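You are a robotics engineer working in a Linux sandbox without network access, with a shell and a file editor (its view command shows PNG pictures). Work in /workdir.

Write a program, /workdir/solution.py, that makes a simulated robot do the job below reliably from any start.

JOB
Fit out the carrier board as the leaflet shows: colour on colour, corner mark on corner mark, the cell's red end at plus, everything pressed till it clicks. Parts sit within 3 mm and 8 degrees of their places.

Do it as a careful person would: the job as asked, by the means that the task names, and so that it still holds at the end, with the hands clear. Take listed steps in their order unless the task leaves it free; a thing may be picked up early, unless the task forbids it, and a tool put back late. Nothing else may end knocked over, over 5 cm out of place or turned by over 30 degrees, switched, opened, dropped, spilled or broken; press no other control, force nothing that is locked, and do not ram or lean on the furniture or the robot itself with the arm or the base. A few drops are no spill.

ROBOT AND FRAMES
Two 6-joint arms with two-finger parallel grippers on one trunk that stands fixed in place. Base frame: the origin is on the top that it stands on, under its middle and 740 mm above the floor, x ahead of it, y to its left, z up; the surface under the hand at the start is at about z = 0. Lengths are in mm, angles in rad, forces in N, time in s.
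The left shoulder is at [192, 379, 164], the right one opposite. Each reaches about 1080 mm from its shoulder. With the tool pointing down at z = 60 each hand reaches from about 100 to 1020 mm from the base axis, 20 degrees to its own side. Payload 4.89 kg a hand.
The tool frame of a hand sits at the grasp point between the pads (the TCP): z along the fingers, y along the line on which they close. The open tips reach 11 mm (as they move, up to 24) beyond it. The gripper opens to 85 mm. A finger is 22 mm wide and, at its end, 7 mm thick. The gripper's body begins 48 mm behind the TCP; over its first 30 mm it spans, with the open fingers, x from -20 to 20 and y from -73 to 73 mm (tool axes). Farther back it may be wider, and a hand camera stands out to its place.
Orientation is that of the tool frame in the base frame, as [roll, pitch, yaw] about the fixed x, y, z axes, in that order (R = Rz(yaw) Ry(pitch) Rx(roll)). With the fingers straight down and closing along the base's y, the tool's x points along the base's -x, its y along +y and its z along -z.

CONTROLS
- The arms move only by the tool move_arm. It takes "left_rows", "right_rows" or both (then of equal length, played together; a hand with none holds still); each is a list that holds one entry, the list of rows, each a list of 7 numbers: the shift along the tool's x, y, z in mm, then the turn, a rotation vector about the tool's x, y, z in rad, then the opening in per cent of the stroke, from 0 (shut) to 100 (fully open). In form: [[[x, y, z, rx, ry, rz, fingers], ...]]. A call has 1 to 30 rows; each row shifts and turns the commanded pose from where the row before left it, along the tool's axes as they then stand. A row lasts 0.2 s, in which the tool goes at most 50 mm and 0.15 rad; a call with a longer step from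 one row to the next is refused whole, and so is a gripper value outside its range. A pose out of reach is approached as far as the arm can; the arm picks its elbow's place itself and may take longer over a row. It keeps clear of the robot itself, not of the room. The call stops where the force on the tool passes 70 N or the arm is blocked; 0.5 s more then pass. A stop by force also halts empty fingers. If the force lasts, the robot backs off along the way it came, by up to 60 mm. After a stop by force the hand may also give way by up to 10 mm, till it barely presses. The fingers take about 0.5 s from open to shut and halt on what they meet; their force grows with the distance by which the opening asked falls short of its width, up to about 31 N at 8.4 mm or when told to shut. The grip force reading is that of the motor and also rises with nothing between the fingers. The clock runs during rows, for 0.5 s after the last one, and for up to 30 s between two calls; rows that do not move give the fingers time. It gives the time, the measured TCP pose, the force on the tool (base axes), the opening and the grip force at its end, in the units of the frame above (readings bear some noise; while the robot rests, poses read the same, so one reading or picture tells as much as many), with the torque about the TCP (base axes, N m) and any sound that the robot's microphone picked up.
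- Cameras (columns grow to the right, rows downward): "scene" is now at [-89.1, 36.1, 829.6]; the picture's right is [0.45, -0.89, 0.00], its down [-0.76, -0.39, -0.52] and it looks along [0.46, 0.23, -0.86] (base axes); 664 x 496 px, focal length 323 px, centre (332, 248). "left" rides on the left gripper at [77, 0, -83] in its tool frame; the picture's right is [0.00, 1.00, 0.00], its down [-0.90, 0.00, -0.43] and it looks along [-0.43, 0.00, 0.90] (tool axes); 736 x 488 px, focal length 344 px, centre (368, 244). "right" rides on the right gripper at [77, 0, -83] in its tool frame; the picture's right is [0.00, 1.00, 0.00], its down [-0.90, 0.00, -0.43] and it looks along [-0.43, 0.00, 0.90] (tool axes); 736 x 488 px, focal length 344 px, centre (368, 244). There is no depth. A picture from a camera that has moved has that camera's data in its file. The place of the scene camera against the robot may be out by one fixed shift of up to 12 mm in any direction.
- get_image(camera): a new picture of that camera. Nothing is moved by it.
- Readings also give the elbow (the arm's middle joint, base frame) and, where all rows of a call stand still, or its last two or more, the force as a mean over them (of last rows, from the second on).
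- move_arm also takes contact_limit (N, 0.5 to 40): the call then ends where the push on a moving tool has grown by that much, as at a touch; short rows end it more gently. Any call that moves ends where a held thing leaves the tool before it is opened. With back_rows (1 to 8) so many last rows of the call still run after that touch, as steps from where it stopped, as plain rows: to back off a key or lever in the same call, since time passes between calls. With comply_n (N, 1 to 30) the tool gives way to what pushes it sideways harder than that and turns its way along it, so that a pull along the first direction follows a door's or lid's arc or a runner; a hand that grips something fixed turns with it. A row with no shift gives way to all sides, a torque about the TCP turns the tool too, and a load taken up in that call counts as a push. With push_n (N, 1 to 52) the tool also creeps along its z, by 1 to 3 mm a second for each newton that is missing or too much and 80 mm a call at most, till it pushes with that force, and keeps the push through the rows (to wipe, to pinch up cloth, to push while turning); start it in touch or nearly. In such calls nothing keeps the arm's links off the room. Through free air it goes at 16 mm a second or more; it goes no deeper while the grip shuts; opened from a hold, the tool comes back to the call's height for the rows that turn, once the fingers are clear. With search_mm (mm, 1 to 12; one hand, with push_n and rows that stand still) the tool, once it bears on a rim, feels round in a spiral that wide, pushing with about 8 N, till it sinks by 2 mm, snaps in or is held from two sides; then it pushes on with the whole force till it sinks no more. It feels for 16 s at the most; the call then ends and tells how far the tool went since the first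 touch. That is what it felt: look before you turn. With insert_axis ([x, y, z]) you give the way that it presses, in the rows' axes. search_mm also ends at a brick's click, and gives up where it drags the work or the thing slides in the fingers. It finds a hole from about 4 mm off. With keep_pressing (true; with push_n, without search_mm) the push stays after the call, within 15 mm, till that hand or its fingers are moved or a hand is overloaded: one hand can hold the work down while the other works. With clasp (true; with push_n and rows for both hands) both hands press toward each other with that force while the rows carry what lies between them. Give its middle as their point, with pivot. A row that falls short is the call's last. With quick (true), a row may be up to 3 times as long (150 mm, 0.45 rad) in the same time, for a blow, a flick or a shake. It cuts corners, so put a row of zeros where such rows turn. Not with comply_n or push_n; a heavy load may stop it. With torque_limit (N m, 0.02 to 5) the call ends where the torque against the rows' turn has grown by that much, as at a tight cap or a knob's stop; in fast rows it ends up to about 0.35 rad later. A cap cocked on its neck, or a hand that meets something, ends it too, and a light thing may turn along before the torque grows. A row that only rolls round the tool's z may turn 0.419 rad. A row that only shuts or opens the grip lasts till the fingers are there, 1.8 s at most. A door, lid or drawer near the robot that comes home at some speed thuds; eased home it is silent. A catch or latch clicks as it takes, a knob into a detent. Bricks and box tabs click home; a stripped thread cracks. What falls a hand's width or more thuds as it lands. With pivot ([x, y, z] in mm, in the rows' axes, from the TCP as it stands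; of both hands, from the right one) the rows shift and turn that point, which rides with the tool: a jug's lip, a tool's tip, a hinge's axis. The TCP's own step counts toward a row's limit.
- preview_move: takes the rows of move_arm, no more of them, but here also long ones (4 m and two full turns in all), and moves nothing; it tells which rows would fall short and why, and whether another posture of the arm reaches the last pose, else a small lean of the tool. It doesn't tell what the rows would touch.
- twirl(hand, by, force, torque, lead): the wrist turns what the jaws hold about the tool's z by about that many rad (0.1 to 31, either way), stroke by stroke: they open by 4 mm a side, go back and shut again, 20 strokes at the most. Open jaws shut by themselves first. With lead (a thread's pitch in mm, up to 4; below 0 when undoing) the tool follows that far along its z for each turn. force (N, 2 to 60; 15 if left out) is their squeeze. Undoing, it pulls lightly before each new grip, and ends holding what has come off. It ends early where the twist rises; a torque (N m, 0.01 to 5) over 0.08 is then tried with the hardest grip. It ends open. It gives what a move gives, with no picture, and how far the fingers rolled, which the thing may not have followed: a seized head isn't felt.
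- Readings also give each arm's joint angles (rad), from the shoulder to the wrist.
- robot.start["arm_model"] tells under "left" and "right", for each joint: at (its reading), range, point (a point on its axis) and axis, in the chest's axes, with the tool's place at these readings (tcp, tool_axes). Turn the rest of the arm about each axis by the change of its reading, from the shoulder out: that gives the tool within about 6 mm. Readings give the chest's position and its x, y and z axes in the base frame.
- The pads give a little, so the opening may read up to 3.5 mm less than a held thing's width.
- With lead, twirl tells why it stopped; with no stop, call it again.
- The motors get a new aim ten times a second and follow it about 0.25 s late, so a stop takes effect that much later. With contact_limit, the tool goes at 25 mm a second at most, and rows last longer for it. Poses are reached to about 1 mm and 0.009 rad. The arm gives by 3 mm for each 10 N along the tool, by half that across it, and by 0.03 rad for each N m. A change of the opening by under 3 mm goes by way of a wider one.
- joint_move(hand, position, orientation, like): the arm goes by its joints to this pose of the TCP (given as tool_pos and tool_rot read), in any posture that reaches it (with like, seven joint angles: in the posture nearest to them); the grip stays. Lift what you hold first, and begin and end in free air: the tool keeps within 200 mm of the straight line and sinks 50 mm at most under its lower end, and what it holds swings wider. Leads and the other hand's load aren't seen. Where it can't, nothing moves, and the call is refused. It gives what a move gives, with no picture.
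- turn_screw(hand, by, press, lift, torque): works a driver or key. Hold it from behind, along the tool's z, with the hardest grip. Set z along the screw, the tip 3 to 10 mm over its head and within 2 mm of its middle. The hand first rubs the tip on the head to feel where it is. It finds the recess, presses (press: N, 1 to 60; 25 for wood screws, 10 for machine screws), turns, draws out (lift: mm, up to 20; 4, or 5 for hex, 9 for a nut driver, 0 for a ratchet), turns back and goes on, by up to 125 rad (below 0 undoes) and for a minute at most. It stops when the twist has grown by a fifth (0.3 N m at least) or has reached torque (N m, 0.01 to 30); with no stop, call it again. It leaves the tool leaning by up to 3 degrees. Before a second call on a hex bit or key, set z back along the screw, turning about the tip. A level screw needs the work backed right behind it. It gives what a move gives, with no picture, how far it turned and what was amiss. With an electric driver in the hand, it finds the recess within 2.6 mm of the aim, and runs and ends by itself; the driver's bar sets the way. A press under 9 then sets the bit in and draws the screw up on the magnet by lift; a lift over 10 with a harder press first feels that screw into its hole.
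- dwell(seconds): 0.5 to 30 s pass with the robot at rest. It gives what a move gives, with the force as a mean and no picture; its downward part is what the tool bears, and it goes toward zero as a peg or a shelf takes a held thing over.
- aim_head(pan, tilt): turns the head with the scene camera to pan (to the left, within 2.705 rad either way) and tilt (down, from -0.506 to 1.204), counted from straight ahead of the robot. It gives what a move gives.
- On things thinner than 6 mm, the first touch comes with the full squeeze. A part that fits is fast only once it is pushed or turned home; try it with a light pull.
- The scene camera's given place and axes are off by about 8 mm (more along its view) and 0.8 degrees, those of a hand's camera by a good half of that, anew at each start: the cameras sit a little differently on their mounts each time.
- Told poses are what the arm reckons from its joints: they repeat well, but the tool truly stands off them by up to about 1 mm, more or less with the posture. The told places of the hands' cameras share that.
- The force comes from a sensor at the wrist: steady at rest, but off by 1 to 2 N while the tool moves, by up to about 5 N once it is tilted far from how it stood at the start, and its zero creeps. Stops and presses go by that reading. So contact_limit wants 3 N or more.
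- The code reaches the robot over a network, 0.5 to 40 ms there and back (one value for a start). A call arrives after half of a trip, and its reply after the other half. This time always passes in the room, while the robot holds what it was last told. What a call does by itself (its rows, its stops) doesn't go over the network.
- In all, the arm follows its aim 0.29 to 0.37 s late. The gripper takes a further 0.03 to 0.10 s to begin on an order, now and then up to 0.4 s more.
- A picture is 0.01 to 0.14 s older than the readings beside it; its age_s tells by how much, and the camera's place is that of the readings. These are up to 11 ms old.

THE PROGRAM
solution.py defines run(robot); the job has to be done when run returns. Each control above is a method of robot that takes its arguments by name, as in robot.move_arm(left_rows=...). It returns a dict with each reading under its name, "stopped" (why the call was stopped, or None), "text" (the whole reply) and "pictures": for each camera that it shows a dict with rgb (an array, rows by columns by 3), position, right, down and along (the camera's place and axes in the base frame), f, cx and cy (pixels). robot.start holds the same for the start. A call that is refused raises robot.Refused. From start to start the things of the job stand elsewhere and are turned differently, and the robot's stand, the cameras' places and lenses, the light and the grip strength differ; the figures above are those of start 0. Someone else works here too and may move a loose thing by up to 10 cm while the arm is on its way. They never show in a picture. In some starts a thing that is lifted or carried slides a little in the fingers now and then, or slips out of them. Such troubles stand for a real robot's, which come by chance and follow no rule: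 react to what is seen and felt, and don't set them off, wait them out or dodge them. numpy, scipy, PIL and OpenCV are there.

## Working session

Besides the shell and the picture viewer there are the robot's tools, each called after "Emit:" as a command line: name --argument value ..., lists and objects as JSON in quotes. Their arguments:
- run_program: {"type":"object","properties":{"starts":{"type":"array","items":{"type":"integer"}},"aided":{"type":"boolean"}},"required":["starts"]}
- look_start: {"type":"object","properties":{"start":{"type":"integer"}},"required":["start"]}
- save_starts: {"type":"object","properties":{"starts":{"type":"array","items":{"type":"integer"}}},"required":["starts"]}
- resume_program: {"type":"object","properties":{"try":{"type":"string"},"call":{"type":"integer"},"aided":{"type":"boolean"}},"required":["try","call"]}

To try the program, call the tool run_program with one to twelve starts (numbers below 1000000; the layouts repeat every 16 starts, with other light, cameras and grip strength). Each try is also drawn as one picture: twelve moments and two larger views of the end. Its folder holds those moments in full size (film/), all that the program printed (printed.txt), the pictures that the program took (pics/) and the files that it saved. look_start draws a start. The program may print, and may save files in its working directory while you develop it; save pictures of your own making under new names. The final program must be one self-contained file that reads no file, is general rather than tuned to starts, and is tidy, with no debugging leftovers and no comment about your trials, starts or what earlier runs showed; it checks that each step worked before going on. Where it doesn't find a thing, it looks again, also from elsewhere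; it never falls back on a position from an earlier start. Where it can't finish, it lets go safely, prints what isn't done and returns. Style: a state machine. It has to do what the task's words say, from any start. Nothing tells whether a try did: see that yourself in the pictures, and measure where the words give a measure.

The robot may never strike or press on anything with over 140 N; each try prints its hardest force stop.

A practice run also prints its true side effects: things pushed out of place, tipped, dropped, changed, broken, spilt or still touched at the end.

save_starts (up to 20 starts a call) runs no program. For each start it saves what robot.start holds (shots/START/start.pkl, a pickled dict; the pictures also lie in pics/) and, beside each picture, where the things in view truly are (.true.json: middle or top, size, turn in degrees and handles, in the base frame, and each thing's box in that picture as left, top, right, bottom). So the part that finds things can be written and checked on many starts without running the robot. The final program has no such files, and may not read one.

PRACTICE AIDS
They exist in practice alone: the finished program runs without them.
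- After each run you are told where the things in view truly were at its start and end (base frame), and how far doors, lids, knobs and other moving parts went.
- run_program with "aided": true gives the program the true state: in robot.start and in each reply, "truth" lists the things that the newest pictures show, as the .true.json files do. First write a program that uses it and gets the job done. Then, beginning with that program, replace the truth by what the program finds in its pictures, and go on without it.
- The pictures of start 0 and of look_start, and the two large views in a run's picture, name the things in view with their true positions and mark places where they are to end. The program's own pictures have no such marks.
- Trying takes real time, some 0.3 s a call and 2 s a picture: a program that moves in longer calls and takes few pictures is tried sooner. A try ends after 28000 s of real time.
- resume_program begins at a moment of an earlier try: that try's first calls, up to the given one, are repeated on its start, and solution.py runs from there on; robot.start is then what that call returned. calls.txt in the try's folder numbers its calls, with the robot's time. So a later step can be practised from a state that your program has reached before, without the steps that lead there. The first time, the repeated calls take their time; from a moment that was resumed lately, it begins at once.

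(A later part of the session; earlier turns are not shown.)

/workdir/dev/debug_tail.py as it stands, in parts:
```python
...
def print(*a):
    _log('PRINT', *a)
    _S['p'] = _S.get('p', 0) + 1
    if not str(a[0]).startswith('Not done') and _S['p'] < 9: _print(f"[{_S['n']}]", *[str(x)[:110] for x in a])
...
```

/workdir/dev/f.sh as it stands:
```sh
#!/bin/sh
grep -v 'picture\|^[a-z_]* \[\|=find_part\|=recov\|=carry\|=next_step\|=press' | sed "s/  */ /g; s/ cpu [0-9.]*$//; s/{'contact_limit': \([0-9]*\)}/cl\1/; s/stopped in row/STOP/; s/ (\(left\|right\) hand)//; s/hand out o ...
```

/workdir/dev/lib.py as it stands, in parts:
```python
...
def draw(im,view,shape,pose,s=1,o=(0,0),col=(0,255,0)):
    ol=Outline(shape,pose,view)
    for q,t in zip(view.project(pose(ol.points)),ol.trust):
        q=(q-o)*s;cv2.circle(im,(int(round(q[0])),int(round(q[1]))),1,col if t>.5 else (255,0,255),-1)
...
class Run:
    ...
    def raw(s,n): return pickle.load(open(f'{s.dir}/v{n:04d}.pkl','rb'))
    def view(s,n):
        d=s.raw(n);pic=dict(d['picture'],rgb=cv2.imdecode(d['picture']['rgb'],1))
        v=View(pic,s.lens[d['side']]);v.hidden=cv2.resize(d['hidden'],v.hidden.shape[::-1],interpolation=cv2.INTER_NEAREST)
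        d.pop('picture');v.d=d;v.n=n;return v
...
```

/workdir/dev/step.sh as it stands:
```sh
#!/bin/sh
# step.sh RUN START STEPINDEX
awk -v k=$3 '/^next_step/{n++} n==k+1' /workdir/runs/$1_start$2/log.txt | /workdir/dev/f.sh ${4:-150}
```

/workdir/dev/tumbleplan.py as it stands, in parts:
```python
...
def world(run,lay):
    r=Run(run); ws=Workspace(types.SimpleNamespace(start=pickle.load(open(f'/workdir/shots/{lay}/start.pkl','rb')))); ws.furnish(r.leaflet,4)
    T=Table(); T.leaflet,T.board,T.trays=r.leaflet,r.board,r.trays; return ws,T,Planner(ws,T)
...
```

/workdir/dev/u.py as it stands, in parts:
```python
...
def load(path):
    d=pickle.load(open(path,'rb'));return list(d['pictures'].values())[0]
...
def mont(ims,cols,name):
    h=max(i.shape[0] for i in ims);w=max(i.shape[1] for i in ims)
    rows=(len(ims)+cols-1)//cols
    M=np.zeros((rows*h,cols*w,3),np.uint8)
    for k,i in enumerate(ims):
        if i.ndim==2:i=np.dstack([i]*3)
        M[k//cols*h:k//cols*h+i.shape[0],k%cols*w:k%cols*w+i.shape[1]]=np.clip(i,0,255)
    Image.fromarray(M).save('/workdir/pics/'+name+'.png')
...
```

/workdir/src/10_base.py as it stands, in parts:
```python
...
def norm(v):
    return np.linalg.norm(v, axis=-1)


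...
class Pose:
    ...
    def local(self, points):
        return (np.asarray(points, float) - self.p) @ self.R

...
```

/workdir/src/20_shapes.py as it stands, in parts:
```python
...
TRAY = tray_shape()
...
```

Emit:
run_program --starts '[147,141,154,158]' --aided true

```text
start 147: the program ran to its end; ended at 1059 s after 600 calls; force stops 0; side effects: none; picture: runs/037_start147/film.png
truly, at the start (base frame, mm): green carrier board middle [316.0, 529.0, 18.0], turned -144.0 degrees; teal radio module middle [230.0, 798.0, 10.0], turned -11.0 degrees; black processor module middle [274.0, 739.0, 11.0], turned 102.0 degrees; blue display module middle [390.0, 815.0, 11.0], turned 150.0 degrees; purple motion sensor module middle [99.0, 816.0, 6.0], turned 151.0 degrees; red pulse sensor module middle [461.0, 872.0, 10.0], turned 84.0 degrees; white charging module middle [333.0, 1036.0, 7.0], turned -37.0 degrees; yellow clock module middle [484.0, 944.0, 10.0], turned 89.0 degrees; orange vibration module middle [408.0, 1008.0, 7.0], turned -79.0 degrees; grey buzzer module middle [325.0, 883.0, 14.0], turned 30.0 degrees; green terminal block middle [497.0, 228.0, 14.0], turned -115.0 degrees; green terminal block middle [520.0, 281.0, 10.0], turned 97.0 degrees; knurled silver knob middle [123.0, 172.0, 8.0], turned -141.0 degrees; knurled silver knob middle [346.0, 145.0, 12.0], turned 165.0 degrees; red button cap middle [534.0, 403.0, 5.0], turned 17.0 degrees; blue button cap middle [490.0, 162.0, 9.0], turned -73.0 degrees
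truly, at the end (base frame, mm): green carrier board middle [316.0, 529.0, 18.0], turned -144.0 degrees; teal radio module middle [432.0, 550.0, 25.0], turned -143.0 degrees; black processor module middle [387.0, 520.0, 25.0], turned -143.0 degrees; blue display module middle [337.0, 479.0, 25.0], turned -144.0 degrees; purple motion sensor module middle [290.0, 446.0, 24.0], turned -143.0 degrees; white charging module middle [398.0, 597.0, 25.0], turned -143.0 degrees; yellow clock module middle [288.0, 516.0, 25.0], turned -144.0 degrees; orange vibration module middle [253.0, 489.0, 25.0], turned -144.0 degrees; grey buzzer module middle [219.0, 465.0, 28.0], turned -143.0 degrees; green terminal block middle [371.0, 646.0, 29.0], turned 37.0 degrees; green terminal block middle [340.0, 624.0, 29.0], turned -143.0 degrees; knurled silver knob middle [305.0, 598.0, 33.0], turned -35.0 degrees; knurled silver knob middle [274.0, 575.0, 33.0], turned -104.0 degrees; red button cap middle [245.0, 554.0, 28.0], turned -166.0 degrees; yellow button cap middle [224.0, 538.0, 28.0], turned 62.0 degrees; blue button cap middle [204.0, 523.0, 28.0], turned 138.0 degrees
fitted 18 calls 600 sim 1059.2 real 815 cpu 138

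start 141: the program ran to its end; ended at 964 s after 613 calls; force stops 0; side effects: none; picture: runs/037_start141/film.png
truly, at the start (base frame, mm): green carrier board middle [312.0, 77.0, 18.0], turned -176.0 degrees; teal radio module middle [485.0, 280.0, 11.0], turned -65.0 degrees; black processor module middle [652.0, 316.0, 7.0], turned -4.0 degrees; blue display module middle [157.0, 248.0, 7.0], turned -129.0 degrees; purple motion sensor module middle [355.0, 258.0, 10.0], turned 142.0 degrees; red pulse sensor module middle [372.0, 412.0, 10.0], turned -120.0 degrees; white charging module middle [508.0, 161.0, 7.0], turned -155.0 degrees; orange vibration module middle [415.0, 311.0, 11.0], turned 85.0 degrees; grey buzzer module middle [529.0, 217.0, 10.0], turned -126.0 degrees; green terminal block middle [213.0, -261.0, 10.0], turned -6.0 degrees; green terminal block middle [406.0, -378.0, 14.0], turned -154.0 degrees; knurled silver knob middle [276.0, -90.0, 8.0], turned 124.0 degrees; knurled silver knob middle [423.0, -194.0, 12.0], turned -12.0 degrees; yellow button cap middle [507.0, -14.0, 5.0], turned -59.0 degrees; blue button cap middle [478.0, -176.0, 9.0], turned -83.0 degrees; green button cap middle [498.0, -100.0, 5.0], turned 96.0 degrees
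truly, at the end (base frame, mm): green carrier board middle [312.0, 77.0, 18.0], turned -176.0 degrees; teal radio module middle [421.0, 32.0, 25.0], turned -176.0 degrees; black processor module middle [367.0, 31.0, 25.0], turned -176.0 degrees; blue display module middle [304.0, 24.0, 25.0], turned -176.0 degrees; purple motion sensor module middle [246.0, 20.0, 24.0], turned -176.0 degrees; red pulse sensor module middle [200.0, 16.0, 25.0], turned -176.0 degrees; white charging module middle [417.0, 90.0, 25.0], turned -176.0 degrees; yellow clock module middle [281.0, 80.0, 25.0], turned -176.0 degrees; orange vibration module middle [238.0, 78.0, 25.0], turned -176.0 degrees; grey buzzer module middle [196.0, 74.0, 28.0], turned -176.0 degrees; green terminal block middle [421.0, 147.0, 29.0], turned 5.0 degrees; green terminal block middle [383.0, 144.0, 29.0], turned -176.0 degrees; knurled silver knob middle [339.0, 141.0, 33.0], turned 132.0 degrees; knurled silver knob middle [301.0, 138.0, 33.0], turned 27.0 degrees; yellow button cap middle [239.0, 134.0, 28.0], turned -32.0 degrees; blue lithium cell middle [349.0, 86.0, 29.0], turned -176.0 degrees
[494] pick: the fingers closed to 9.2 mm on a part of 14 mm
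fitted 18 calls 613 sim 963.6 real 781 cpu 133

start 154: the program ran to its end; ended at 2166 s after 1129 calls; force stops 0; side effects: none; picture: runs/037_start154/film.png
truly, at the start (base frame, mm): green carrier board middle [377.0, -124.0, 18.0], turned -180.0 degrees; teal radio module middle [228.0, 27.0, 7.0], turned -74.0 degrees; black processor module middle [472.0, 310.0, 11.0], turned -170.0 degrees; blue display module middle [387.0, 21.0, 7.0], turned -22.0 degrees; purple motion sensor module middle [244.0, 329.0, 10.0], turned -95.0 degrees; red pulse sensor module middle [154.0, 171.0, 6.0], turned 122.0 degrees; white charging module middle [232.0, 91.0, 7.0], turned -22.0 degrees; yellow clock module middle [626.0, 251.0, 7.0], turned -102.0 degrees; orange vibration module middle [427.0, 178.0, 11.0], turned 29.0 degrees; grey buzzer module middle [294.0, 208.0, 14.0], turned 7.0 degrees; green terminal block middle [534.0, -280.0, 10.0], turned 87.0 degrees; green terminal block middle [390.0, -281.0, 14.0], turned 155.0 degrees; knurled silver knob middle [214.0, -298.0, 8.0], turned -176.0 degrees; knurled silver knob middle [270.0, -379.0, 12.0], turned 175.0 degrees; blue lithium cell middle [601.0, -340.0, 7.0], turned 7.0 degrees; test board leaflet middle [650.0, -13.0, 133.0], turned -90.0 degrees
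truly, at the end (base frame, mm): green carrier board middle [377.0, -124.0, 18.0], turned -180.0 degrees; teal radio module middle [483.0, -175.0, 25.0], turned -180.0 degrees; black processor module middle [429.0, -174.0, 25.0], turned 180.0 degrees; blue display module middle [365.0, -176.0, 25.0], turned 180.0 degrees; purple motion sensor module middle [307.0, -177.0, 24.0], turned -180.0 degrees; red pulse sensor module middle [261.0, -176.0, 25.0], turned -180.0 degrees; white charging module middle [483.0, -117.0, 25.0], turned -180.0 degrees; yellow clock module middle [347.0, -118.0, 25.0], turned -180.0 degrees; orange vibration module middle [303.0, -118.0, 25.0], turned -179.0 degrees; grey buzzer module middle [260.0, -118.0, 28.0], turned -180.0 degrees; green terminal block middle [490.0, -61.0, 29.0], turned -180.0 degrees; green terminal block middle [452.0, -61.0, 29.0], turned -179.0 degrees; knurled silver knob middle [370.0, -62.0, 33.0], turned -158.0 degrees; knurled silver knob middle [408.0, -61.0, 33.0], turned -166.0 degrees; red button cap middle [290.0, -498.0, 5.0], turned -148.0 degrees; blue button cap middle [282.0, -62.0, 28.0], turned -119.0 degrees
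[441] pick: the fingers did not get down beside the part
[489] pick: the fingers did not get down beside the part
[621] choose_grasp: the fingers cannot get at the red cap
[631] choose_grasp: the fingers cannot get at the red cap
[644] choose_grasp: the fingers cannot get at the red cap
[710] choose_grasp: the fingers cannot get at the red cap
[891] The whole table has been searched for the red cap.
[909] choose_grasp: the fingers cannot get at the red cap
fitted 17 calls 1129 sim 2165.5 real 1656 cpu 472

start 158: the program ran to its end; ended at 1216 s after 661 calls; force stops 0; side effects: none; picture: runs/037_start158/film.png
truly, at the start (base frame, mm): green carrier board middle [287.0, 20.0, 18.0], turned -89.0 degrees; teal radio module middle [367.0, 429.0, 11.0], turned 174.0 degrees; black processor module middle [149.0, 140.0, 7.0], turned 5.0 degrees; blue display module middle [287.0, 391.0, 11.0], turned 52.0 degrees; purple motion sensor module middle [262.0, 241.0, 10.0], turned -118.0 degrees; red pulse sensor module middle [463.0, 264.0, 6.0], turned -51.0 degrees; yellow clock module middle [471.0, 400.0, 7.0], turned -69.0 degrees; orange vibration module middle [90.0, 204.0, 7.0], turned 98.0 degrees; grey buzzer module middle [82.0, 130.0, 10.0], turned 166.0 degrees; green terminal block middle [117.0, -144.0, 10.0], turned 161.0 degrees; knurled silver knob middle [128.0, -49.0, 8.0], turned 132.0 degrees; knurled silver knob middle [390.0, -283.0, 12.0], turned 85.0 degrees; red button cap middle [272.0, -169.0, 9.0], turned -122.0 degrees; yellow button cap middle [115.0, -239.0, 5.0], turned -12.0 degrees; blue button cap middle [386.0, -332.0, 9.0], turned 81.0 degrees; blue lithium cell middle [347.0, -335.0, 11.0],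 turned 75.0 degrees
truly, at the end (base frame, mm): green carrier board middle [287.0, 20.0, 18.0], turned -89.0 degrees; teal radio module middle [337.0, 127.0, 25.0], turned -89.0 degrees; black processor module middle [336.0, 73.0, 25.0], turned -89.0 degrees; blue display module middle [340.0, 9.0, 25.0], turned -89.0 degrees; purple motion sensor module middle [341.0, -49.0, 24.0], turned -88.0 degrees; red pulse sensor module middle [341.0, -95.0, 25.0], turned -89.0 degrees; white charging module middle [279.0, 126.0, 25.0], turned -90.0 degrees; yellow clock module middle [282.0, -10.0, 25.0], turned -89.0 degrees; orange vibration module middle [282.0, -54.0, 25.0], turned -89.0 degrees; grey buzzer module middle [284.0, -96.0, 28.0], turned -89.0 degrees; green terminal block middle [224.0, 95.0, 29.0], turned 91.0 degrees; green terminal block middle [223.0, 133.0, 29.0], turned 91.0 degrees; knurled silver knob middle [225.0, 51.0, 33.0], turned 150.0 degrees; knurled silver knob middle [225.0, 13.0, 33.0], turned 130.0 degrees; red button cap middle [226.0, -23.0, 28.0], turned -112.0 degrees; yellow button cap middle [227.0, -49.0, 28.0], turned 55.0 degrees
fitted 18 calls 661 sim 1216.0 real 940 cpu 172
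```

```bash
cd /workdir; dev/step.sh 037 154 16 170 | head -40; grep -n "did not get down" -B8 runs/037_start154/log.txt | dev/f.sh 170 | head -40; for r in runs/033_start74 runs/033_start90 runs/033_start106; do awk '/^next_step/{n++} n==17' $r/log.txt | grep -E "=inspect|=choose" | dev/f.sh 150; done
```

```text
 617 r n18 [ 352.1 -504.1 85.4] F [-0.9 0.4 0.3] w20.0/20.0 g0 
 620 r n14 [ 296.6 -559.2 84.7] F [-0.9 0.2 0.5] w20.0/20.0 g0 
 =inspect red cap:0.43<[ 289.3 -500.6 0.1] y-10.8 t23.4> ERR [-0.3 -0.7 -2.7] yaw 0.0 tt 0
 =choose_grasp
PRINT choose_grasp: the fingers cannot get at the red cap
 622 r n1 [ 296.6 -559.2 84.7] F [-0.8 -0.2 0.7] w20.0/20.0 g0 
 624 r n6 [ 322.8 -536.3 200.7] F [-0.9 0.2 -0.2] w20.0/20.0 g0 
 627 r n5 [ 317.3 -553. 86.9] F [-0.8 0.2 0.4] w20.0/20.0 g0 
 630 r n8 [ 317.2 -444.1 87.2] F [-1.1 0. 0. ] w20.0/20.0 g0 
 =inspect red cap:0.64<[ 290.4 -496.8 -1. ] y15.1 t5.6> ERR [ 0.1 0.8 -1.7] yaw 0.0 tt 0
 =choose_grasp
PRINT choose_grasp: the fingers cannot get at the red cap
 632 r n1 [ 317.2 -444.2 87.2] F [-1. 0.2 0.1] w20.0/20.0 g0 
 634 r n7 [ 323.8 -536.8 201. ] F [-0.8 0.4 0.2] w20.0/20.0 g0 
 637 r n7 [ 244.6 -573.7 200. ] F [-0.6 0.2 0.1] w20.0/20.0 g0 
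 640 r n7 [ 318.9 -551.8 79.7] F [-0.7 0.4 0.1] w20.0/20.0 g0 
 643 r n8 [ 317.9 -443.7 79.9] F [-0.5 -0.2 0. ] w20.0/20.0 g0 
 =inspect red cap:0.64<[ 290.4 -496.8 -1.4] y1.7 t5.0> ERR [ 0.2 0.8 -2. ] yaw 0.0 tt 0
 =choose_grasp
PRINT choose_grasp: the fingers cannot get at the red cap
 645 r n1 [ 318. -443.8 79.9] F [-0.5 0.1 0. ] w20.0/20.0 g0 
 647 r n7 [ 322.3 -538.1 200. ] F [-1. 0.2 0. ] w20.0/20.0 g0 
 650 r n7 [ 245.9 -573.4 200.8] F [-0.9 0.2 0.4] w20.0/20.0 g0 
 653 r n13 [ 329. -432.9 279.5] F [-0.8 -0.1 0. ] w20.0/20.0 g0 
 656 l n13 [344.5 498. 279.3] F [-0.6 -0.2 -0.8] w23.7/24.0 g0 
 659 l n12 [319.9 823.6 222.6] F [-0.3 0.2 -0.8] w23.7/24.0 g0 
 661 r n28 [110. 176.2 281. ] F [-0.7 0.2 0.3] w20.0/20.0 g0 
 664 r n30 [ 265. -786.8 224.4] F [-0.4 0.5 0.9] w20.0/20.0 g0 
 665 r n2 [ 239.5 -867.1 223.9] F [-0.9 -0.1 0.4] w20.0/20.0 g0 
 667 l n30 [ 132.7 -127.1 269. ] F [-0.4 0.4 -0.8] w23.7/24.0 g0 
 668 l n6 [ 88.3 -256.7 279.9] F [-0.3 0.1 -0.8] w23.7/24.0 g0 
 671 l n30 [299.7 634.6 231. ] F [ 0.1 0.3 -0.9] w23.7/24.0 g0 
 672 l n1 [296.3 664.7 227.2] F [-0.2 -0.1 -0.5] w23.7/24.0 g0 
 674 r n19 [ 610.2 -396.8 277.2] F [-0.8 0.6 0.3] w20.0/20.0 g0 
 677 l n15 [624.1 566.9 278.2] F [-0.4 0.1 -0.6] w23.7/24.0 g0 
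 680 r n20 [ 172.5 -622.9 278.3] F [-0.8 0.4 0.4] w20.0/20.0 g0 
 683 r n30 [ 314.5 -267.2 280.8] F [-1. 0.4 0.3] w20.0/20.0 g0 
 684 r n9 [324.2 -92.9 281.6] F [-0.6 0. 0.3] w20.0/20.0 g0 
 687 l n30 [112.2 647.1 280.2] F [-0.2 0. -0.7] w23.7/24.0 g0 
 688 l n9 [ -7.3 665.9 279.9] F [-0.2 0.3 -0.8] w23.7/24.0 g0 
644- 434 r n27 [ -81.8 -729.5 222.7] F [-0.9 0. -0.3] w18.9/19.0 g0 
645- 436 l n30 [304.6 432.8 146.6] F [-0.4 0.1 -0.9] w26.0/26.0 g0 
646- 437 l n30 [ 230.8 -158.8 84.9] F [-0.1 0. -0.6] w26.0/26.0 g0 
647- 438 l n6 [ 214. -297.3 70.4] F [ 0.2 -0.3 -0.2] w26.0/26.0 g0 
649- 440 l n3 [ 215.2 -296.7 50.8] F [-0.2 -0.5 -0.3] w26.0/26.0 g0 
650- 441 l n9 [ 215.2 -296.5 36. ] F [-0.1 -0.2 0.7] w26.0/26.0 g0 cl5 STOP 9: touch
651- =pick score=0.80 short=7.48 within=0 <[ 215.3 -296.6 -0.1] y-21.1 t0.0> ERR [ 1.3 1.4 -0.1] yaw 0.0 tt 0
652:PRINT pick: the fingers did not get down beside the part
--
709-choose_grasp [knob] t=926.2
710- =choose_grasp left direct cost 0.1 w18 open 26 lean 0 [ 0. 0. -6.] <[ 6. -62. 6.7] y-15.0 t0.0>
711-pick [knob] t=926.2
712- 486 l n9 [ 215. -297.2 74.3] F [ 0.2 0. -0.7] w26.4/26.0 g0 
714- 488 l n3 [ 215. -297.3 51.5] F [-0.2 0.4 -0.4] w26.4/26.0 g0 
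715- 489 l n10 [ 215.1 -297.5 35.7] F [-0.1 0.4 0. ] w26.4/26.0 g0 cl5 STOP 10: touch
716- =pick score=0.55 short=7.03 within=0 <[ 215.2 -296.9 0.1] y134.7 t0.0> ERR [1.2 1.1 0.1] yaw 0.0 tt 0
717:PRINT pick: the fingers did not get down beside the part
 =inspect red cap:0.51<[ 290.1 -498.3 -0.7] y12.7 t0.0> ERR [ 0.1 -0.3 -0.7] yaw 0.0 tt 0
 =choose_grasp right direct cost 5.6 w14 open 17.0 lean 12 [ 4. 0. -2.5] <[ 42. -62. 4.4] y-0.0 t0.0>
 =inspect red cap:0.61<[ 290. -497.8 -0.9] y11.0 t0.0> ERR [-0. 0.2 -0.9] yaw 0.0 tt 0
 =choose_grasp left direct cost 7.8 w14 open 22 lean -22 [ 7.5 0. -2.5] <[ 42. -62. 4.4] y-30.0 t0.0>
 =inspect red cap:0.51<[ 290.3 -497.4 -0.4] y-4.0 t0.0> ERR [ 0.3 0.6 -0.4] yaw 0.0 tt 0
 =choose_grasp right direct cost 6.0 w14 open 22 lean 12 [ 6. 0. -2.5] <[ 42. -62. 4.4] y-0.0 t0.0>
```

```bash
cd /workdir/dev && cat > l10.py <<'E'
exec(open('lib.py').read())
r=Run('037_start154')
print([ (t.p,np.degrees(t.yaw)) for t in r.trays])
vs=[r.view(n) for n in (618,621,628,631,439,487)]
ims=[]
for v in vs:
    im=v.rgb.copy()
    for t in r.trays: draw(im,v,TRAY,t)
    ims.append(im)
mont(ims,2,'a')
for n in r.ids:
  for t in r.raw(n)['truth']:
    if 'tray' in t['name']: print(n,t);break
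  else: continue
  break
print([t.local(np.array([290,-498,0])) for t in r.trays],[t.local(np.array([214,-298,0])) for t in r.trays])
E
python l10.py; cat p74.py
```

```text
[(array([369.70119403, 229.63165069,  -0.5464078 ]), np.float64(-90.1366629194404)), (array([ 386.64812604, -391.67412092,   -0.546365  ]), np.float64(0.04050842705742582))]
3 {'name': 'module tray', 'centre': [370.0, 230.0, 6.0], 'size': [240.0, 280.0, 12.0], 'yaw': -90.0, 'tilt': 0, 'foot_top_z': [0.0, 12.0]}
[array([ 7.27819685e+02, -7.79654089e+01,  5.46382211e-01]), array([ -96.72327483, -106.25752179,    0.5463631 ])] [array([ 528.00153072, -154.44223586,    0.54638719]), array([-172.58185476,   93.79616063,    0.54637846])]
from tumbleplan import *
def sh(p,k):
    if not p: return 'NONE'
    t=p.pick@p.grasp.hand
    return f"{p.arm.side} c{p.cost:.1f} {show(p,k)} z{t.R[:,2].round(2)} y{t.R[:,1].round(2)} at {(p.grasp.hand.inverse(Z*k.hold)-Z*finger_reach(p.grasp.width)).round(1)} fit {finger_room(T.surroundings(s.centre,apart=[s]),t,p.grasp.width,p.opening):.1f} spare {ws.clearance(p.arm,[t,t.shifted(Z*45)],-9,p.opening).round()}"
def go(step,n=3):
    k=step[0]; P=Planner(ws,T)
    for i in range(n):
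        t0=time.time(); p=P.direct(s,step,ws.arms[1]) or P.roundabout(s); print(k.name,sh(p,k),f'{time.time()-t0:.0f}s',flush=True)
        if p: P.tried.append(p.pick@p.grasp.hand)
ws,T,P=world('031_start74',74)
for z in (4,3.5):
    s=Sighting(MOTION,Pose.flat(243.6,329.6,z,np.radians(-95.6)),1); T.sightings=[s]; go(STEPS[4])
s=Sighting(STEPS[15][0],Pose.flat(164.4,-465,-.5,-.3),1); T.sightings=[s]; go(STEPS[15],7)
ws,T,P=world('031_start68',68)
s=Sighting(STEPS[16][0],Pose.flat(221,-201,0,-.3),1); T.sightings=[s]; go(STEPS[16],5)
```

View /workdir/pics/a.png

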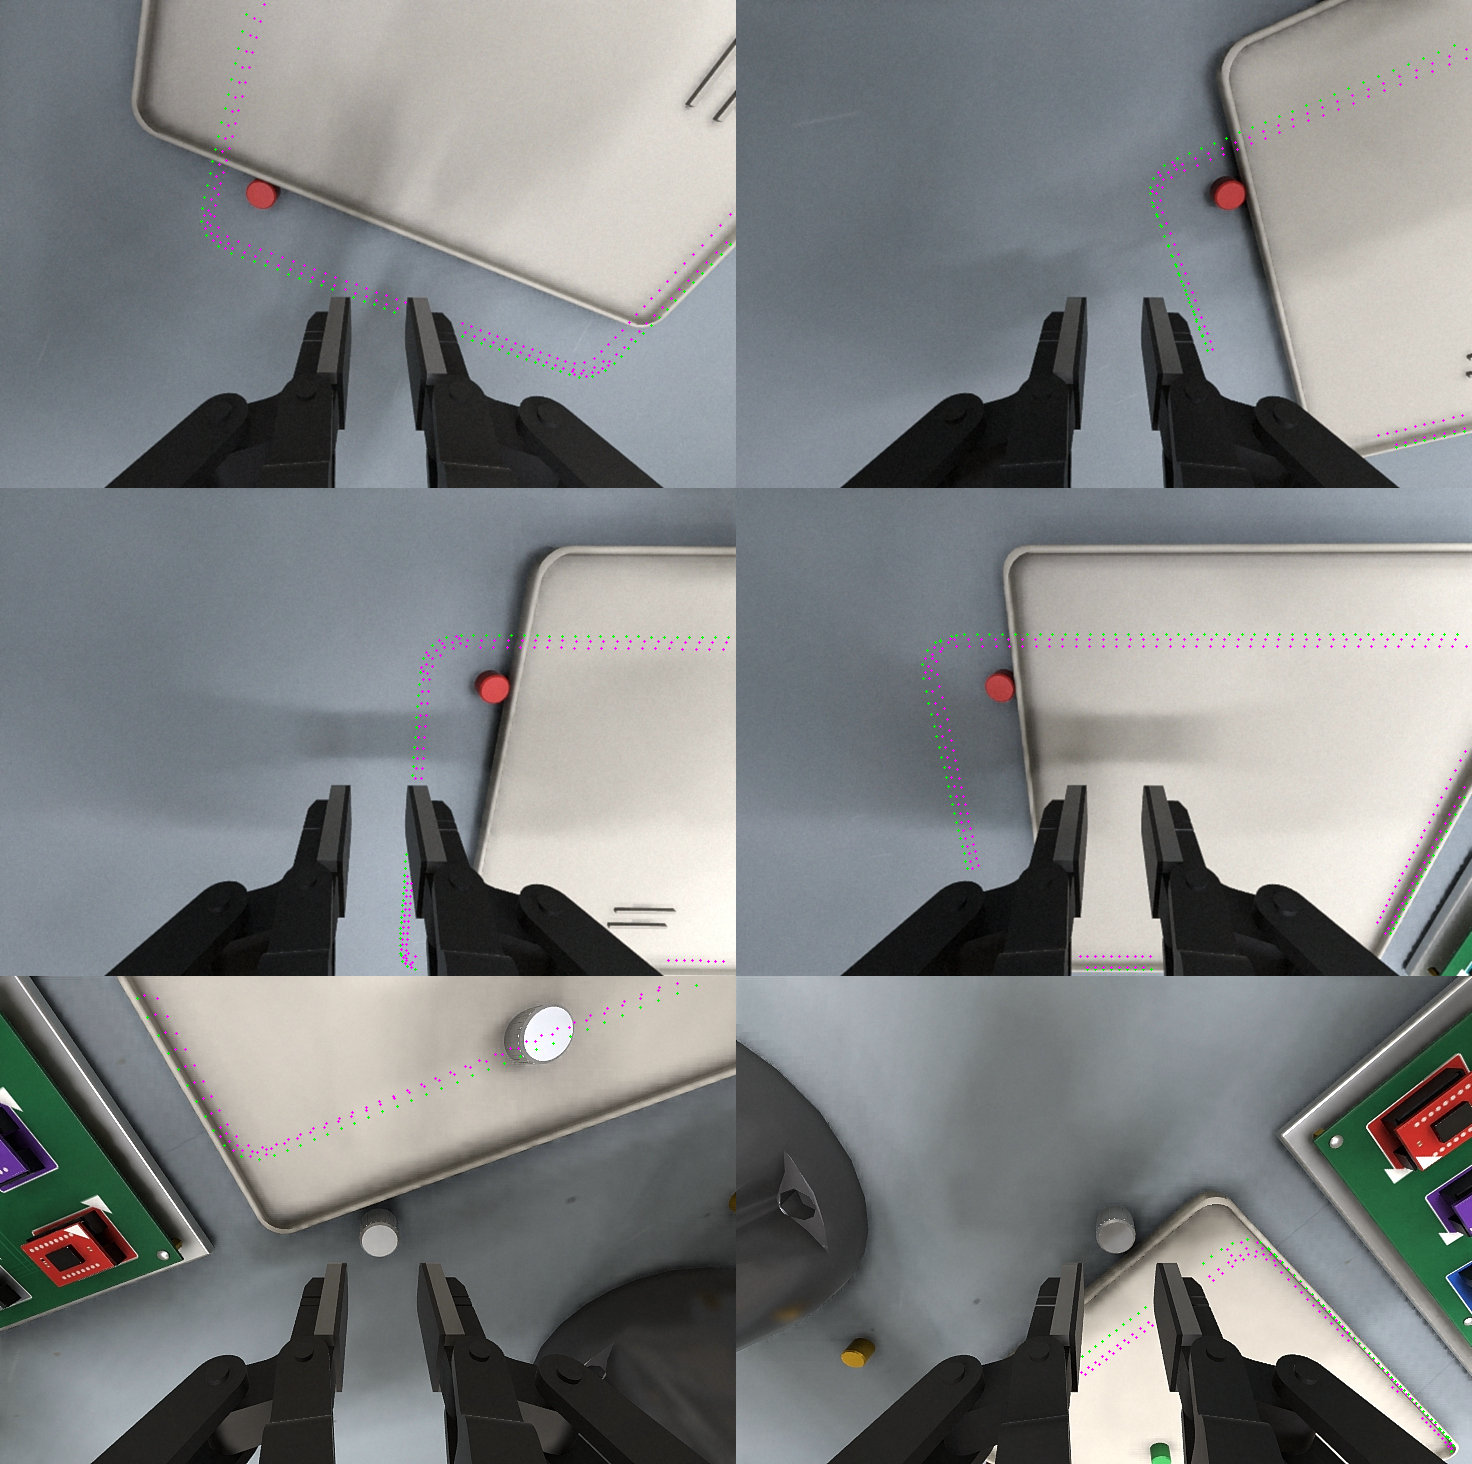

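```bash
cd /workdir && cat src/30_vision.py
```

```text
# ---------------------------------------------------------------------------------------------
# Vision
# ---------------------------------------------------------------------------------------------

@dataclass
class Lens:
    """What has been learnt about a camera: how it sits on its mount, and its colour balance."""
    mount: Pose = Pose()
    balance: np.ndarray = field(default_factory=lambda: np.ones(3, np.float32))


class View:
    """A picture, with the place of the camera that took it."""

    def __init__(self, picture, lens):
        axes = np.column_stack([picture['right'], picture['down'], picture['along']])
        self.told = Pose(turn(rotvec(axes)), picture['position'])
        self.lens = lens
        self.rgb = np.ascontiguousarray(picture['rgb'], np.uint8)
        self.f = picture['f']
        self.middle = np.array([picture['cx'], picture['cy']]) - 0.5
        self.hidden = np.zeros(self.rgb.shape[:2], np.uint8)

    @property
    def camera(self):
        return self.told @ self.lens.mount

    def project(self, points):
        local = self.camera.local(points)
        return local[..., :2] / np.maximum(local[..., 2:], 1e-3) * self.f + self.middle

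    def ground(self, pixels, z):
        """Where the lines of sight through these pixels meet the level z."""
        camera = self.camera
        rays = (np.asarray(pixels) - self.middle) / self.f @ camera.R[:, :2].T + camera.R[:, 2]
        return camera.p + rays * (z - camera.p[2]) / np.minimum(rays[..., 2:], -1e-3)

    def shows(self, points, margin=4):
        """Which points lie within the picture and not behind the camera's own fingers."""
        size = np.array(self.hidden.shape[::-1])
        pixels = self.project(points)
        inside = ((pixels >= margin) & (pixels < size - 1 - margin)).all(-1)
        column, row = np.clip(pixels + 0.5, 0, size - 1).astype(int).T
        return inside & (self.hidden[row, column].T == 0)

    def hide(self, points):
        """Leave out the part of the picture that a thing with these points covers."""
        cv2.fillConvexPoly(self.hidden, cv2.convexHull(np.round(self.project(points)).astype(np.int32)), 1)

    def sample(self, pixels, blur=0.6):
        """The balanced colours at a 2-D array of pixel places."""
        pixels = np.clip(pixels, 0, np.array(self.hidden.shape[::-1]) - 1)
        low = np.maximum(pixels.min((0, 1)).astype(int) - 5, 0)
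        high = pixels.max((0, 1)).astype(int) + 6
        image = cv2.GaussianBlur(self.rgb[low[1]:high[1], low[0]:high[0]] * self.lens.balance, (0, 0), blur)
        return cv2.remap(image, (pixels - low).astype(np.float32), None, cv2.INTER_LINEAR)


def likeness(colours, paint):
    """How well colours match a paint, from 0 to 1, allowing for light, shade and sheen."""
    rgb, (_, least, most) = PAINT_RGB[paint], PAINTS[PAINT_NAMES[paint]]
    best = 0
    for sheen in (0, 0.25):
        tone = rgb + sheen * (rgb.max() - rgb)
        gain = np.clip(colours @ tone / (tone @ tone), least, most)
        miss = norm(colours - gain[..., None] * tone) / (7 + 0.1 * norm(colours))
        best = np.maximum(best, 1 / (1 + miss ** 4))
    return best


def contrast(change, colours):
    """A change of colour as the strength of an edge, from 0 to 1."""
    level = (change / (4 + 0.035 * norm(colours))) ** 2
    return level / (1 + level)


EDGE_BINS = 8


def evidence(shape, views, plane):
    """Maps over a level grid of points: edges by their heading, then the likeness to each paint."""
    total, count = 0.003, 0.01
    for view in views:
        pixels, seen = view.project(plane), view.shows(plane, 1)
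        if not seen.any():
            continue
        coarser = np.median(norm(np.gradient(pixels, axis=1))[seen])
        patch = view.sample(pixels, np.clip(0.4 * coarser, 0.5, 6))
        gx, gy = (cv2.Sobel(patch, cv2.CV_32F, dx, 1 - dx, scale=0.125 / min(1, coarser)) for dx in (1, 0))
        heading = 0.5 * np.arctan2(2 * dot(gx, gy), dot(gx, gx) - dot(gy, gy))
        strength = contrast(np.sqrt(dot(gx, gx) + dot(gy, gy)), patch)
        maps = [cv2.GaussianBlur(cv2.dilate(strength * np.cos(heading - k * PI / EDGE_BINS) ** 6, None), (0, 0), 0.8)
                for k in range(EDGE_BINS)]
        maps += [likeness(patch, paint) if paint in shape.paint else 0 * strength for paint in range(len(PAINTS))]
        total, count = total + np.array(maps) * seen, count + seen
    return (np.broadcast_to(total / count, (EDGE_BINS + len(PAINTS), *plane.shape[:2])) * 255).astype(np.uint8)


def search(shape, views, around, reach, rotations, keep=4):
    """Match templates of a shape that rests near a point, on its level. Gives the best (score, pose) pairs."""
    eye, middle = views[0].camera.p, around + Z * (shape.centre - shape.low)
    scale = shape.detail / shape.radius
    shifts, extent = int(np.ceil(reach * scale)), int(shape.detail * 1.6)
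    span = np.arange(-shifts - extent, shifts + extent + 1) / scale
    plane = middle + grid(span, span)
    windows = sliding_window_view(evidence(shape, views, plane), (2 * shifts + 1,) * 2, axis=(1, 2))

    def on_plane(points, rotation):
        rays = (points - shape.centre) @ rotation.T + middle - eye
        return (eye - middle + rays * (middle[2] - eye[2]) / rays[:, 2:])[:, :2] * scale

    found = []
    for rotation in rotations:
        side = int(np.argmax(Shape.SIDES @ ((eye - middle) @ rotation)))
        edges, tangents, faces, paints = shape.look(rotation).template(side)
        ahead, spots = np.split(on_plane(np.vstack([edges + tangents, edges, faces]), rotation), [len(edges)])
        along = ahead - spots[:len(edges)]
        bins = np.round(np.arctan2(along[:, 0], -along[:, 1]) * EDGE_BINS / PI).astype(int) % EDGE_BINS
        columns, rows = np.clip(np.round(spots).astype(int) + extent, 0, 2 * extent).T
        total = windows[np.concatenate([bins, EDGE_BINS + paints]), rows, columns].sum(0, dtype=np.uint16)
        row, column = divmod(int(total.argmax()), total.shape[1])
        found.append((total[row, column] / (510 * Shape.SAMPLES), rotation, plane[row + extent, column + extent]))

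    best = []
    for score, rotation, spot in sorted(found, key=lambda item: -item[0]):
        if len(best) == keep:
            break
        if all(angle_between(shape, rotation, pose.R) > 0.6 for _, pose in best):
            level = around[2] - ((shape.points - shape.centre) @ rotation[2]).min()
            centre = eye + (spot - eye) * (level - eye[2]) / (spot[2] - eye[2])
            best.append((score, Pose(rotation, centre - rotation @ shape.centre)))
    return best


def angle_between(shape, a, b):
    """The angle between two rotations of a shape; a round shape's spin does not count."""
    cosine = (np.trace(a.T @ b) - 1) / 2 if shape.axis is None else (a @ shape.axis) @ (b @ shape.axis)
    return np.arccos(np.clip(cosine, -1, 1))


def upright_rotations(shape):
    count = 1 if shape.axis is Z else int(2.4 * shape.detail)
    return turn(np.arange(count)[:, None] * Z * 2 * PI / count)


def all_rotations(shape):
    if shape.axis is not None:
        return np.array([swing(shape.axis, direction) for direction in sphere_points(500)])
    tilts = [swing(up, Z) for up in [*np.eye(3), *-np.eye(3), *sphere_points(90)]]
    return np.array([spin @ tilt for spin in turn(np.arange(30)[:, None] * Z * PI / 15) for tilt in tilts])


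class Outline:
    """The edges of a shape that a view should show, to be matched with those in the picture."""

    def __init__(self, shape, pose, view, use=None):
        self.view, shape = view, shape.look(pose.R)
        index, across, ahead, behind = shape.visible_edges(pose.local(view.camera.p))
        keep = view.shows(pose(shape.points[index]))
        if use is not None:
            keep &= use(pose(shape.points[index]))
        self.index, self.across, ahead, behind = index[keep], across[keep], ahead[keep], behind[keep]
        self.points, self.tangents = shape.points[self.index], shape.tangents[self.index]
        self.known = (ahead != behind) & (ahead != BACKGROUND) & (behind != BACKGROUND)
        self.change = unit(PAINT_RGB[ahead] - PAINT_RGB[behind])
        self.trust = np.where(ahead == behind, 0.3, 1.0)

    def match(self, pose, reach):
        """For each sample: its place, the pixels gained per mm of shift, the pixels to go, the edge's strength."""
        view, points = self.view, pose(self.points)
        if not len(points):
            return points, points, np.zeros(0), np.zeros(0)
        pixels = view.project(points)
        along = unit(view.project(pose(self.points + 0.1 * self.tangents)) - pixels)
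        normal = along[:, ::-1] * [1, -1]
        normal *= np.sign(dot(normal, view.project(pose(self.points + 0.1 * self.across)) - pixels))[:, None]
        steps = np.arange(-np.ceil(2 * reach) - 3, np.ceil(2 * reach) + 4) / 2
        line = pixels[:, None] + steps[:, None] * normal[:, None]
        lanes = np.split(view.sample(np.vstack([line + side * along[:, None] for side in (-1, 0, 1)])), 3)
        profile = sum(lanes) / 3
        change, steps = (profile[:, 4:] - profile[:, :-4]) / 2, steps[2:-2]
        size = np.where(self.known[:, None], np.maximum(dot(change, self.change[:, None]), 0), norm(change))
        before, here, after, steps = size[:, :-2], size[:, 1:-1], size[:, 2:], steps[1:-1]
        crosswise = here ** 2 / (here ** 2 + norm(lanes[2] - lanes[0])[:, 3:-3] ** 2 / 4 + 1e-6)
        strength = np.minimum(1, 1.6 * contrast(here, profile[:, 3:-3])) * crosswise ** 2
        strength *= (here >= before) & (here > after)
        pick = np.arange(len(points)), (strength * here ** 0.3 / (1 + (steps / reach) ** 2 * 2)).argmax(1)
        bend = np.maximum(2 * here[pick] - before[pick] - after[pick], 1e-6)
        miss = steps[pick[1]] + np.clip(0.25 * (after[pick] - before[pick]) / bend, -0.25, 0.25)
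        camera = view.camera
        local = camera.local(points)
        gain = np.column_stack([normal, -dot(normal, local[:, :2]) / local[:, 2]]) * view.f / local[:, 2:]
        return points, gain @ camera.R.T, miss, strength[pick]

    def equations(self, pose, reach):
        """The matches as weighted equations: places, gains and pixels to go."""
        points, gain, miss, strength = self.match(pose, reach)
        weight = np.sqrt(self.trust * strength) / (1 + (miss / (0.45 * reach)) ** 2)
        return points, gain * weight[:, None], miss * weight

    def support(self, pose):
        """How well the picture bears out the outline all round, from 0 to 1."""
        points, _, miss, strength = self.match(pose, 2)
        if len(points) < 10:
            return 0.0
        right, down = (self.view.project(points) - self.view.project(points.mean(0))).T
        sectors = self.trust * np.maximum(0, np.cos(np.arctan2(down, right) - np.arange(8)[:, None] * PI / 4)) ** 4
        shares = sectors @ (strength / (1 + (miss / 1.2) ** 4)) / (sectors.sum(1) + 0.3)
        return np.exp(np.average(np.log(shares + 0.02), weights=np.minimum(1, sectors.sum(1))))


def slack(shift, rotation, axes=np.eye(3)):
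    """How far a fit may leave its first guess: spreads along and about the given axes, as weights."""
    spread = np.concatenate([np.broadcast_to(shift, 3), np.broadcast_to(rotation, 3)])
    return np.kron(np.eye(2), axes.T) / spread[:, None]


FREE = slack(10, 0.5)
RESTING = slack((10, 10, 1), (0.05, 0.05, 0.5))
UPRIGHT = slack((10, 10, 0.7), (1e-4, 1e-4, 0.5))
SLIDING = slack((30, 30, 1e-3), (1e-5, 1e-5, 0.5))


def refine(shape, guess, views, freedom, reaches=(6, 3, 2), use=None):
    """Move a pose till the shape's edges lie on those in the pictures."""
    pose = guess
    for reach in reaches:
        outlines = [Outline(shape, pose, view, use) for view in views]
        for _ in range(3):
            centre = pose(shape.centre)
            rows = [freedom]
            misses = [freedom @ np.concatenate([guess(shape.centre) - centre, rotvec(guess.R @ pose.R.T)])]
            for outline in outlines:
                points, gain, miss = outline.equations(pose, reach)
                rows.append(np.hstack([gain, np.cross(points - centre, gain)]))
                misses.append(miss)
            step = np.linalg.lstsq(np.vstack(rows), np.concatenate(misses), rcond=None)[0]
            pose = pose.turned(turn(step[3:]), centre).shifted(step[:3])
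    return pose


def paint_match(shape, pose, view):
    """How well a picture shows each of the shape's paints in its place, from 0 to 1."""
    eye = pose.local(view.camera.p)
    span = np.linspace(-1, 1, 44) * shape.radius
    targets = shape.centre + grid(span, span).reshape(-1, 3) @ swing(Z, unit(eye - shape.centre)).T
    paints = shape.look(pose.R).cast(eye, targets)[1]
    seen = (paints != BACKGROUND) & view.shows(pose(targets))
    if not seen.any():
        return 0.0
    colours, paints = view.sample(view.project(pose(targets[seen]))[None])[0], paints[seen]
    present, areas = np.unique(paints, return_counts=True)
    main = present[areas.argmax()]
    light = np.median(norm(colours[paints == main]))
    matches = []
    for paint in present:
        match = likeness(colours[paints == paint], paint)
        if paint != main and PAINT_NAMES[paint] in ('white', 'black'):
            ratio = (norm(colours[paints == paint]) + 10) / (light + 10)
            match = np.clip((ratio if PAINT_NAMES[paint] == 'white' else 1 / ratio) * 4 - 4, 0, 1) * (0.5 + match / 2)
        matches.append(match.mean())
    return float(np.exp(np.average(np.log(np.add(matches, 0.1)), weights=areas ** 0.5)) - 0.1)


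def agreement(shape, pose, views):
    """How well pictures bear out a pose, from 0 to 1: edges where they should be, paints as they should be."""
    return float(np.mean([Outline(shape, pose, view).support(pose) * paint_match(shape, pose, view) for view in views]))


def best_fit(shape, views, guesses, freedom, reaches=(6, 3, 2)):
    """Refine each guess. Gives the agreement and the pose of the best."""
    poses = [refine(shape, guess, views, freedom, reaches) for guess in guesses]
    return max(((agreement(shape, pose, views), pose) for pose in poses), key=lambda fit: fit[0])


def sweep(shape, views, spots, reach, keep, facing=-1.0):
    """Search for a large upright thing round many spots. Gives the likeliest poses.

    Its y axis has to point away from the robot by a cosine of at least facing.
    """
    rotations = upright_rotations(shape)
    found = [search(shape, views, spot, reach, rotations[rotations[:, :, 1] @ unit(spot) >= facing], 1)[0]
             for spot in spots]
    nudges = turn(np.linspace(-0.15, 0.15, 13)[:, None] * Z)
    return [search(shape, views, pose(shape.centre) * (1, 1, 0), reach / 2, nudges @ pose.R, 1)[0][1]
            for _, pose in sorted(found, key=lambda hit: -hit[0])[:keep]]


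def neutral_balance(colours):
    """Gains that turn the typical one of these colours into a neutral grey."""
    colours = colours[(colours.max(1) < 250) & (colours.min(1) > 20)].astype(np.float32)
    return np.median(colours.mean(1, keepdims=True) / colours, 0) if len(colours) else np.ones(3, np.float32)
```

```bash
cd /workdir/dev && cat > trays.py <<'E'
exec(open('lib.py').read())
import json,re
TRUE={}
for d in sorted(glob.glob('/workdir/runs/*')):
    if not os.path.exists(d+'/world.pkl'): continue
    name=os.path.basename(d); st=int(re.findall(r'start(\d+)',name)[0]); r=Run(name); r.dir=d
    r.ids=sorted(int(f[-8:-4]) for f in glob.glob(d+'/v*.pkl'))
    for n in r.ids[:12]:
        for t in r.raw(n)['truth']:
            if 'tray' in t['name'] or 'leaflet' in t['name']: TRUE.setdefault(st%16,{})[t['name']]=(t['centre'][:2],t['yaw'],t['size'])
for k in sorted(TRUE): print(k,TRUE[k])
pickle.dump(TRUE,open('traytruth.pkl','wb'))
for d in sorted(glob.glob('/workdir/runs/*')):
    if not os.path.exists(d+'/world.pkl'): continue
    name=os.path.basename(d); st=int(re.findall(r'start(\d+)',name)[0]); w=pickle.load(open(d+'/world.pkl','rb'))
    out=[]
    for R,p in w['trays']:
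        t=min([v for k,v in TRUE[st%16].items() if 'tray' in k],key=lambda v:norm(np.array(v[0])-p[:2]))
        out.append(round(norm(np.array(t[0])-p[:2]),1))
    if len(out)!=2 or max(out)>2.5: print(name,out)
E
python trays.py | cut -c1-250
```

```text
0 {'knob tray': ([283.0, 113.0], -135.0, [240.0, 280.0, 12.0]), 'test board leaflet': ([677.0, 124.0], -136.0, [420.0, 193.0, 265.0]), 'module tray': ([707.0, 537.0], -135.0, [240.0, 280.0, 12.0])}
1 {'module tray': ([370.0, 230.0], -90.0, [240.0, 280.0, 12.0]), 'test board leaflet': ([662.0, -64.0], -88.0, [420.0, 193.0, 265.0]), 'knob tray': ([370.0, -370.0], -90.0, [240.0, 280.0, 12.0])}
2 {'test board leaflet': ([655.0, -122.0], -91.0, [420.0, 193.0, 265.0]), 'module tray': ([370.0, 230.0], -90.0, [240.0, 280.0, 12.0]), 'knob tray': ([370.0, -370.0], -90.0, [240.0, 280.0, 12.0])}
3 {'knob tray': ([370.0, 230.0], -90.0, [240.0, 280.0, 12.0]), 'test board leaflet': ([655.0, 530.0], -90.0, [420.0, 193.0, 265.0]), 'module tray': ([370.0, 830.0], -90.0, [240.0, 280.0, 12.0])}
4 {'test board leaflet': ([663.0, 9.0], -91.0, [420.0, 193.0, 265.0]), 'module tray': ([370.0, 330.0], -90.0, [240.0, 280.0, 12.0]), 'knob tray': ([370.0, -270.0], -90.0, [240.0, 280.0, 12.0])}
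5 {'module tray': ([370.0, 230.0], -90.0, [240.0, 280.0, 12.0]), 'knob tray': ([370.0, -370.0], -90.0, [240.0, 280.0, 12.0]), 'test board leaflet': ([637.0, -115.0], -87.0, [420.0, 193.0, 265.0])}
6 {'module tray': ([370.0, 330.0], -90.0, [240.0, 280.0, 12.0]), 'knob tray': ([370.0, -270.0], -90.0, [240.0, 280.0, 12.0]), 'test board leaflet': ([657.0, -64.0], -91.0, [420.0, 193.0, 265.0])}
7 {'knob tray': ([370.0, -270.0], -90.0, [240.0, 280.0, 12.0]), 'module tray': ([370.0, 330.0], -90.0, [240.0, 280.0, 12.0]), 'test board leaflet': ([653.0, 34.0], -88.0, [420.0, 193.0, 265.0])}
8 {'module tray': ([370.0, 230.0], -90.0, [240.0, 280.0, 12.0]), 'test board leaflet': ([657.0, -5.0], -91.0, [420.0, 193.0, 265.0]), 'knob tray': ([370.0, -370.0], -90.0, [240.0, 280.0, 12.0])}
9 {'test board leaflet': ([658.0, 116.0], -89.0, [420.0, 193.0, 265.0]), 'module tray': ([370.0, 430.0], -90.0, [240.0, 280.0, 12.0]), 'knob tray': ([374.0, -158.0], -88.0, [240.0, 280.0, 12.0])}
10 {'module tray': ([370.0, 230.0], -90.0, [240.0, 280.0, 12.0]), 'test board leaflet': ([650.0, -13.0], -90.0, [420.0, 193.0, 265.0]), 'knob tray': ([370.0, -370.0], -90.0, [240.0, 280.0, 12.0])}
11 {'module tray': ([370.0, 330.0], -90.0, [240.0, 280.0, 12.0]), 'knob tray': ([370.0, -270.0], -90.0, [240.0, 280.0, 12.0]), 'test board leaflet': ([649.0, 42.0], -86.0, [420.0, 193.0, 265.0])}
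12 {'module tray': ([370.0, 230.0], -90.0, [240.0, 280.0, 12.0]), 'knob tray': ([370.0, -370.0], -90.0, [240.0, 280.0, 12.0]), 'test board leaflet': ([655.0, -70.0], -90.0, [420.0, 193.0, 265.0])}
13 {'module tray': ([370.0, 330.0], -90.0, [240.0, 280.0, 12.0]), 'test board leaflet': ([655.0, 30.0], -90.0, [420.0, 193.0, 265.0]), 'knob tray': ([370.0, -270.0], -90.0, [240.0, 280.0, 12.0])}
14 {'test board leaflet': ([542.0, -42.0], -88.0, [420.0, 193.0, 265.0]), 'knob tray': ([270.0, -270.0], -90.0, [240.0, 280.0, 12.0]), 'module tray': ([270.0, 330.0], -90.0, [240.0, 280.0, 12.0])}
15 {'module tray': ([370.0, 280.0], -90.0, [240.0, 280.0, 12.0]), 'test board leaflet': ([651.0, -65.0], -91.0, [420.0, 193.0, 265.0]), 'knob tray': ([370.0, -320.0], -90.0, [240.0, 280.0, 12.0])}
011_start1 [np.float64(2.6), np.float64(1.9)]
012_start0 []
012_start14 [np.float64(26.8), np.float64(8.9)]
012_start3 []
015_start1 [np.float64(0.4), np.float64(5.2)]
015_start14 [np.float64(34.3), np.float64(1.7)]
017_start1 []
017_start14 [np.float64(1.7), np.float64(3.9)]
018_start1 [np.float64(2.6), np.float64(3.7)]
018_start14 [np.float64(37.2), np.float64(3.7)]
019_start7 [np.float64(4.2), np.float64(0.4)]
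021_start9 [np.float64(0.8), np.float64(3.5)]
022_start16 [np.float64(2.6), np.float64(0.4)]
022_start42 [np.float64(2.7), np.float64(0.4)]
024_start50 [np.float64(2.7), np.float64(1.6)]
024_start60 [np.float64(0.3), np.float64(3.4)]
026_start201 [np.float64(0.4), np.float64(2.7)]
028_start51 [np.float64(0.6), np.float64(3.2)]
028_start58 [np.float64(3.6), np.float64(0.7)]
034_start150 [np.float64(0.4), np.float64(10.7)]
034_start151 [np.float64(0.6), np.float64(2.7)]
034_start153 [np.float64(0.8), np.float64(5.3)]
037_start154 [np.float64(0.5), np.float64(27.3)]
037_start158 [np.float64(1.1), np.float64(3.7)]
```

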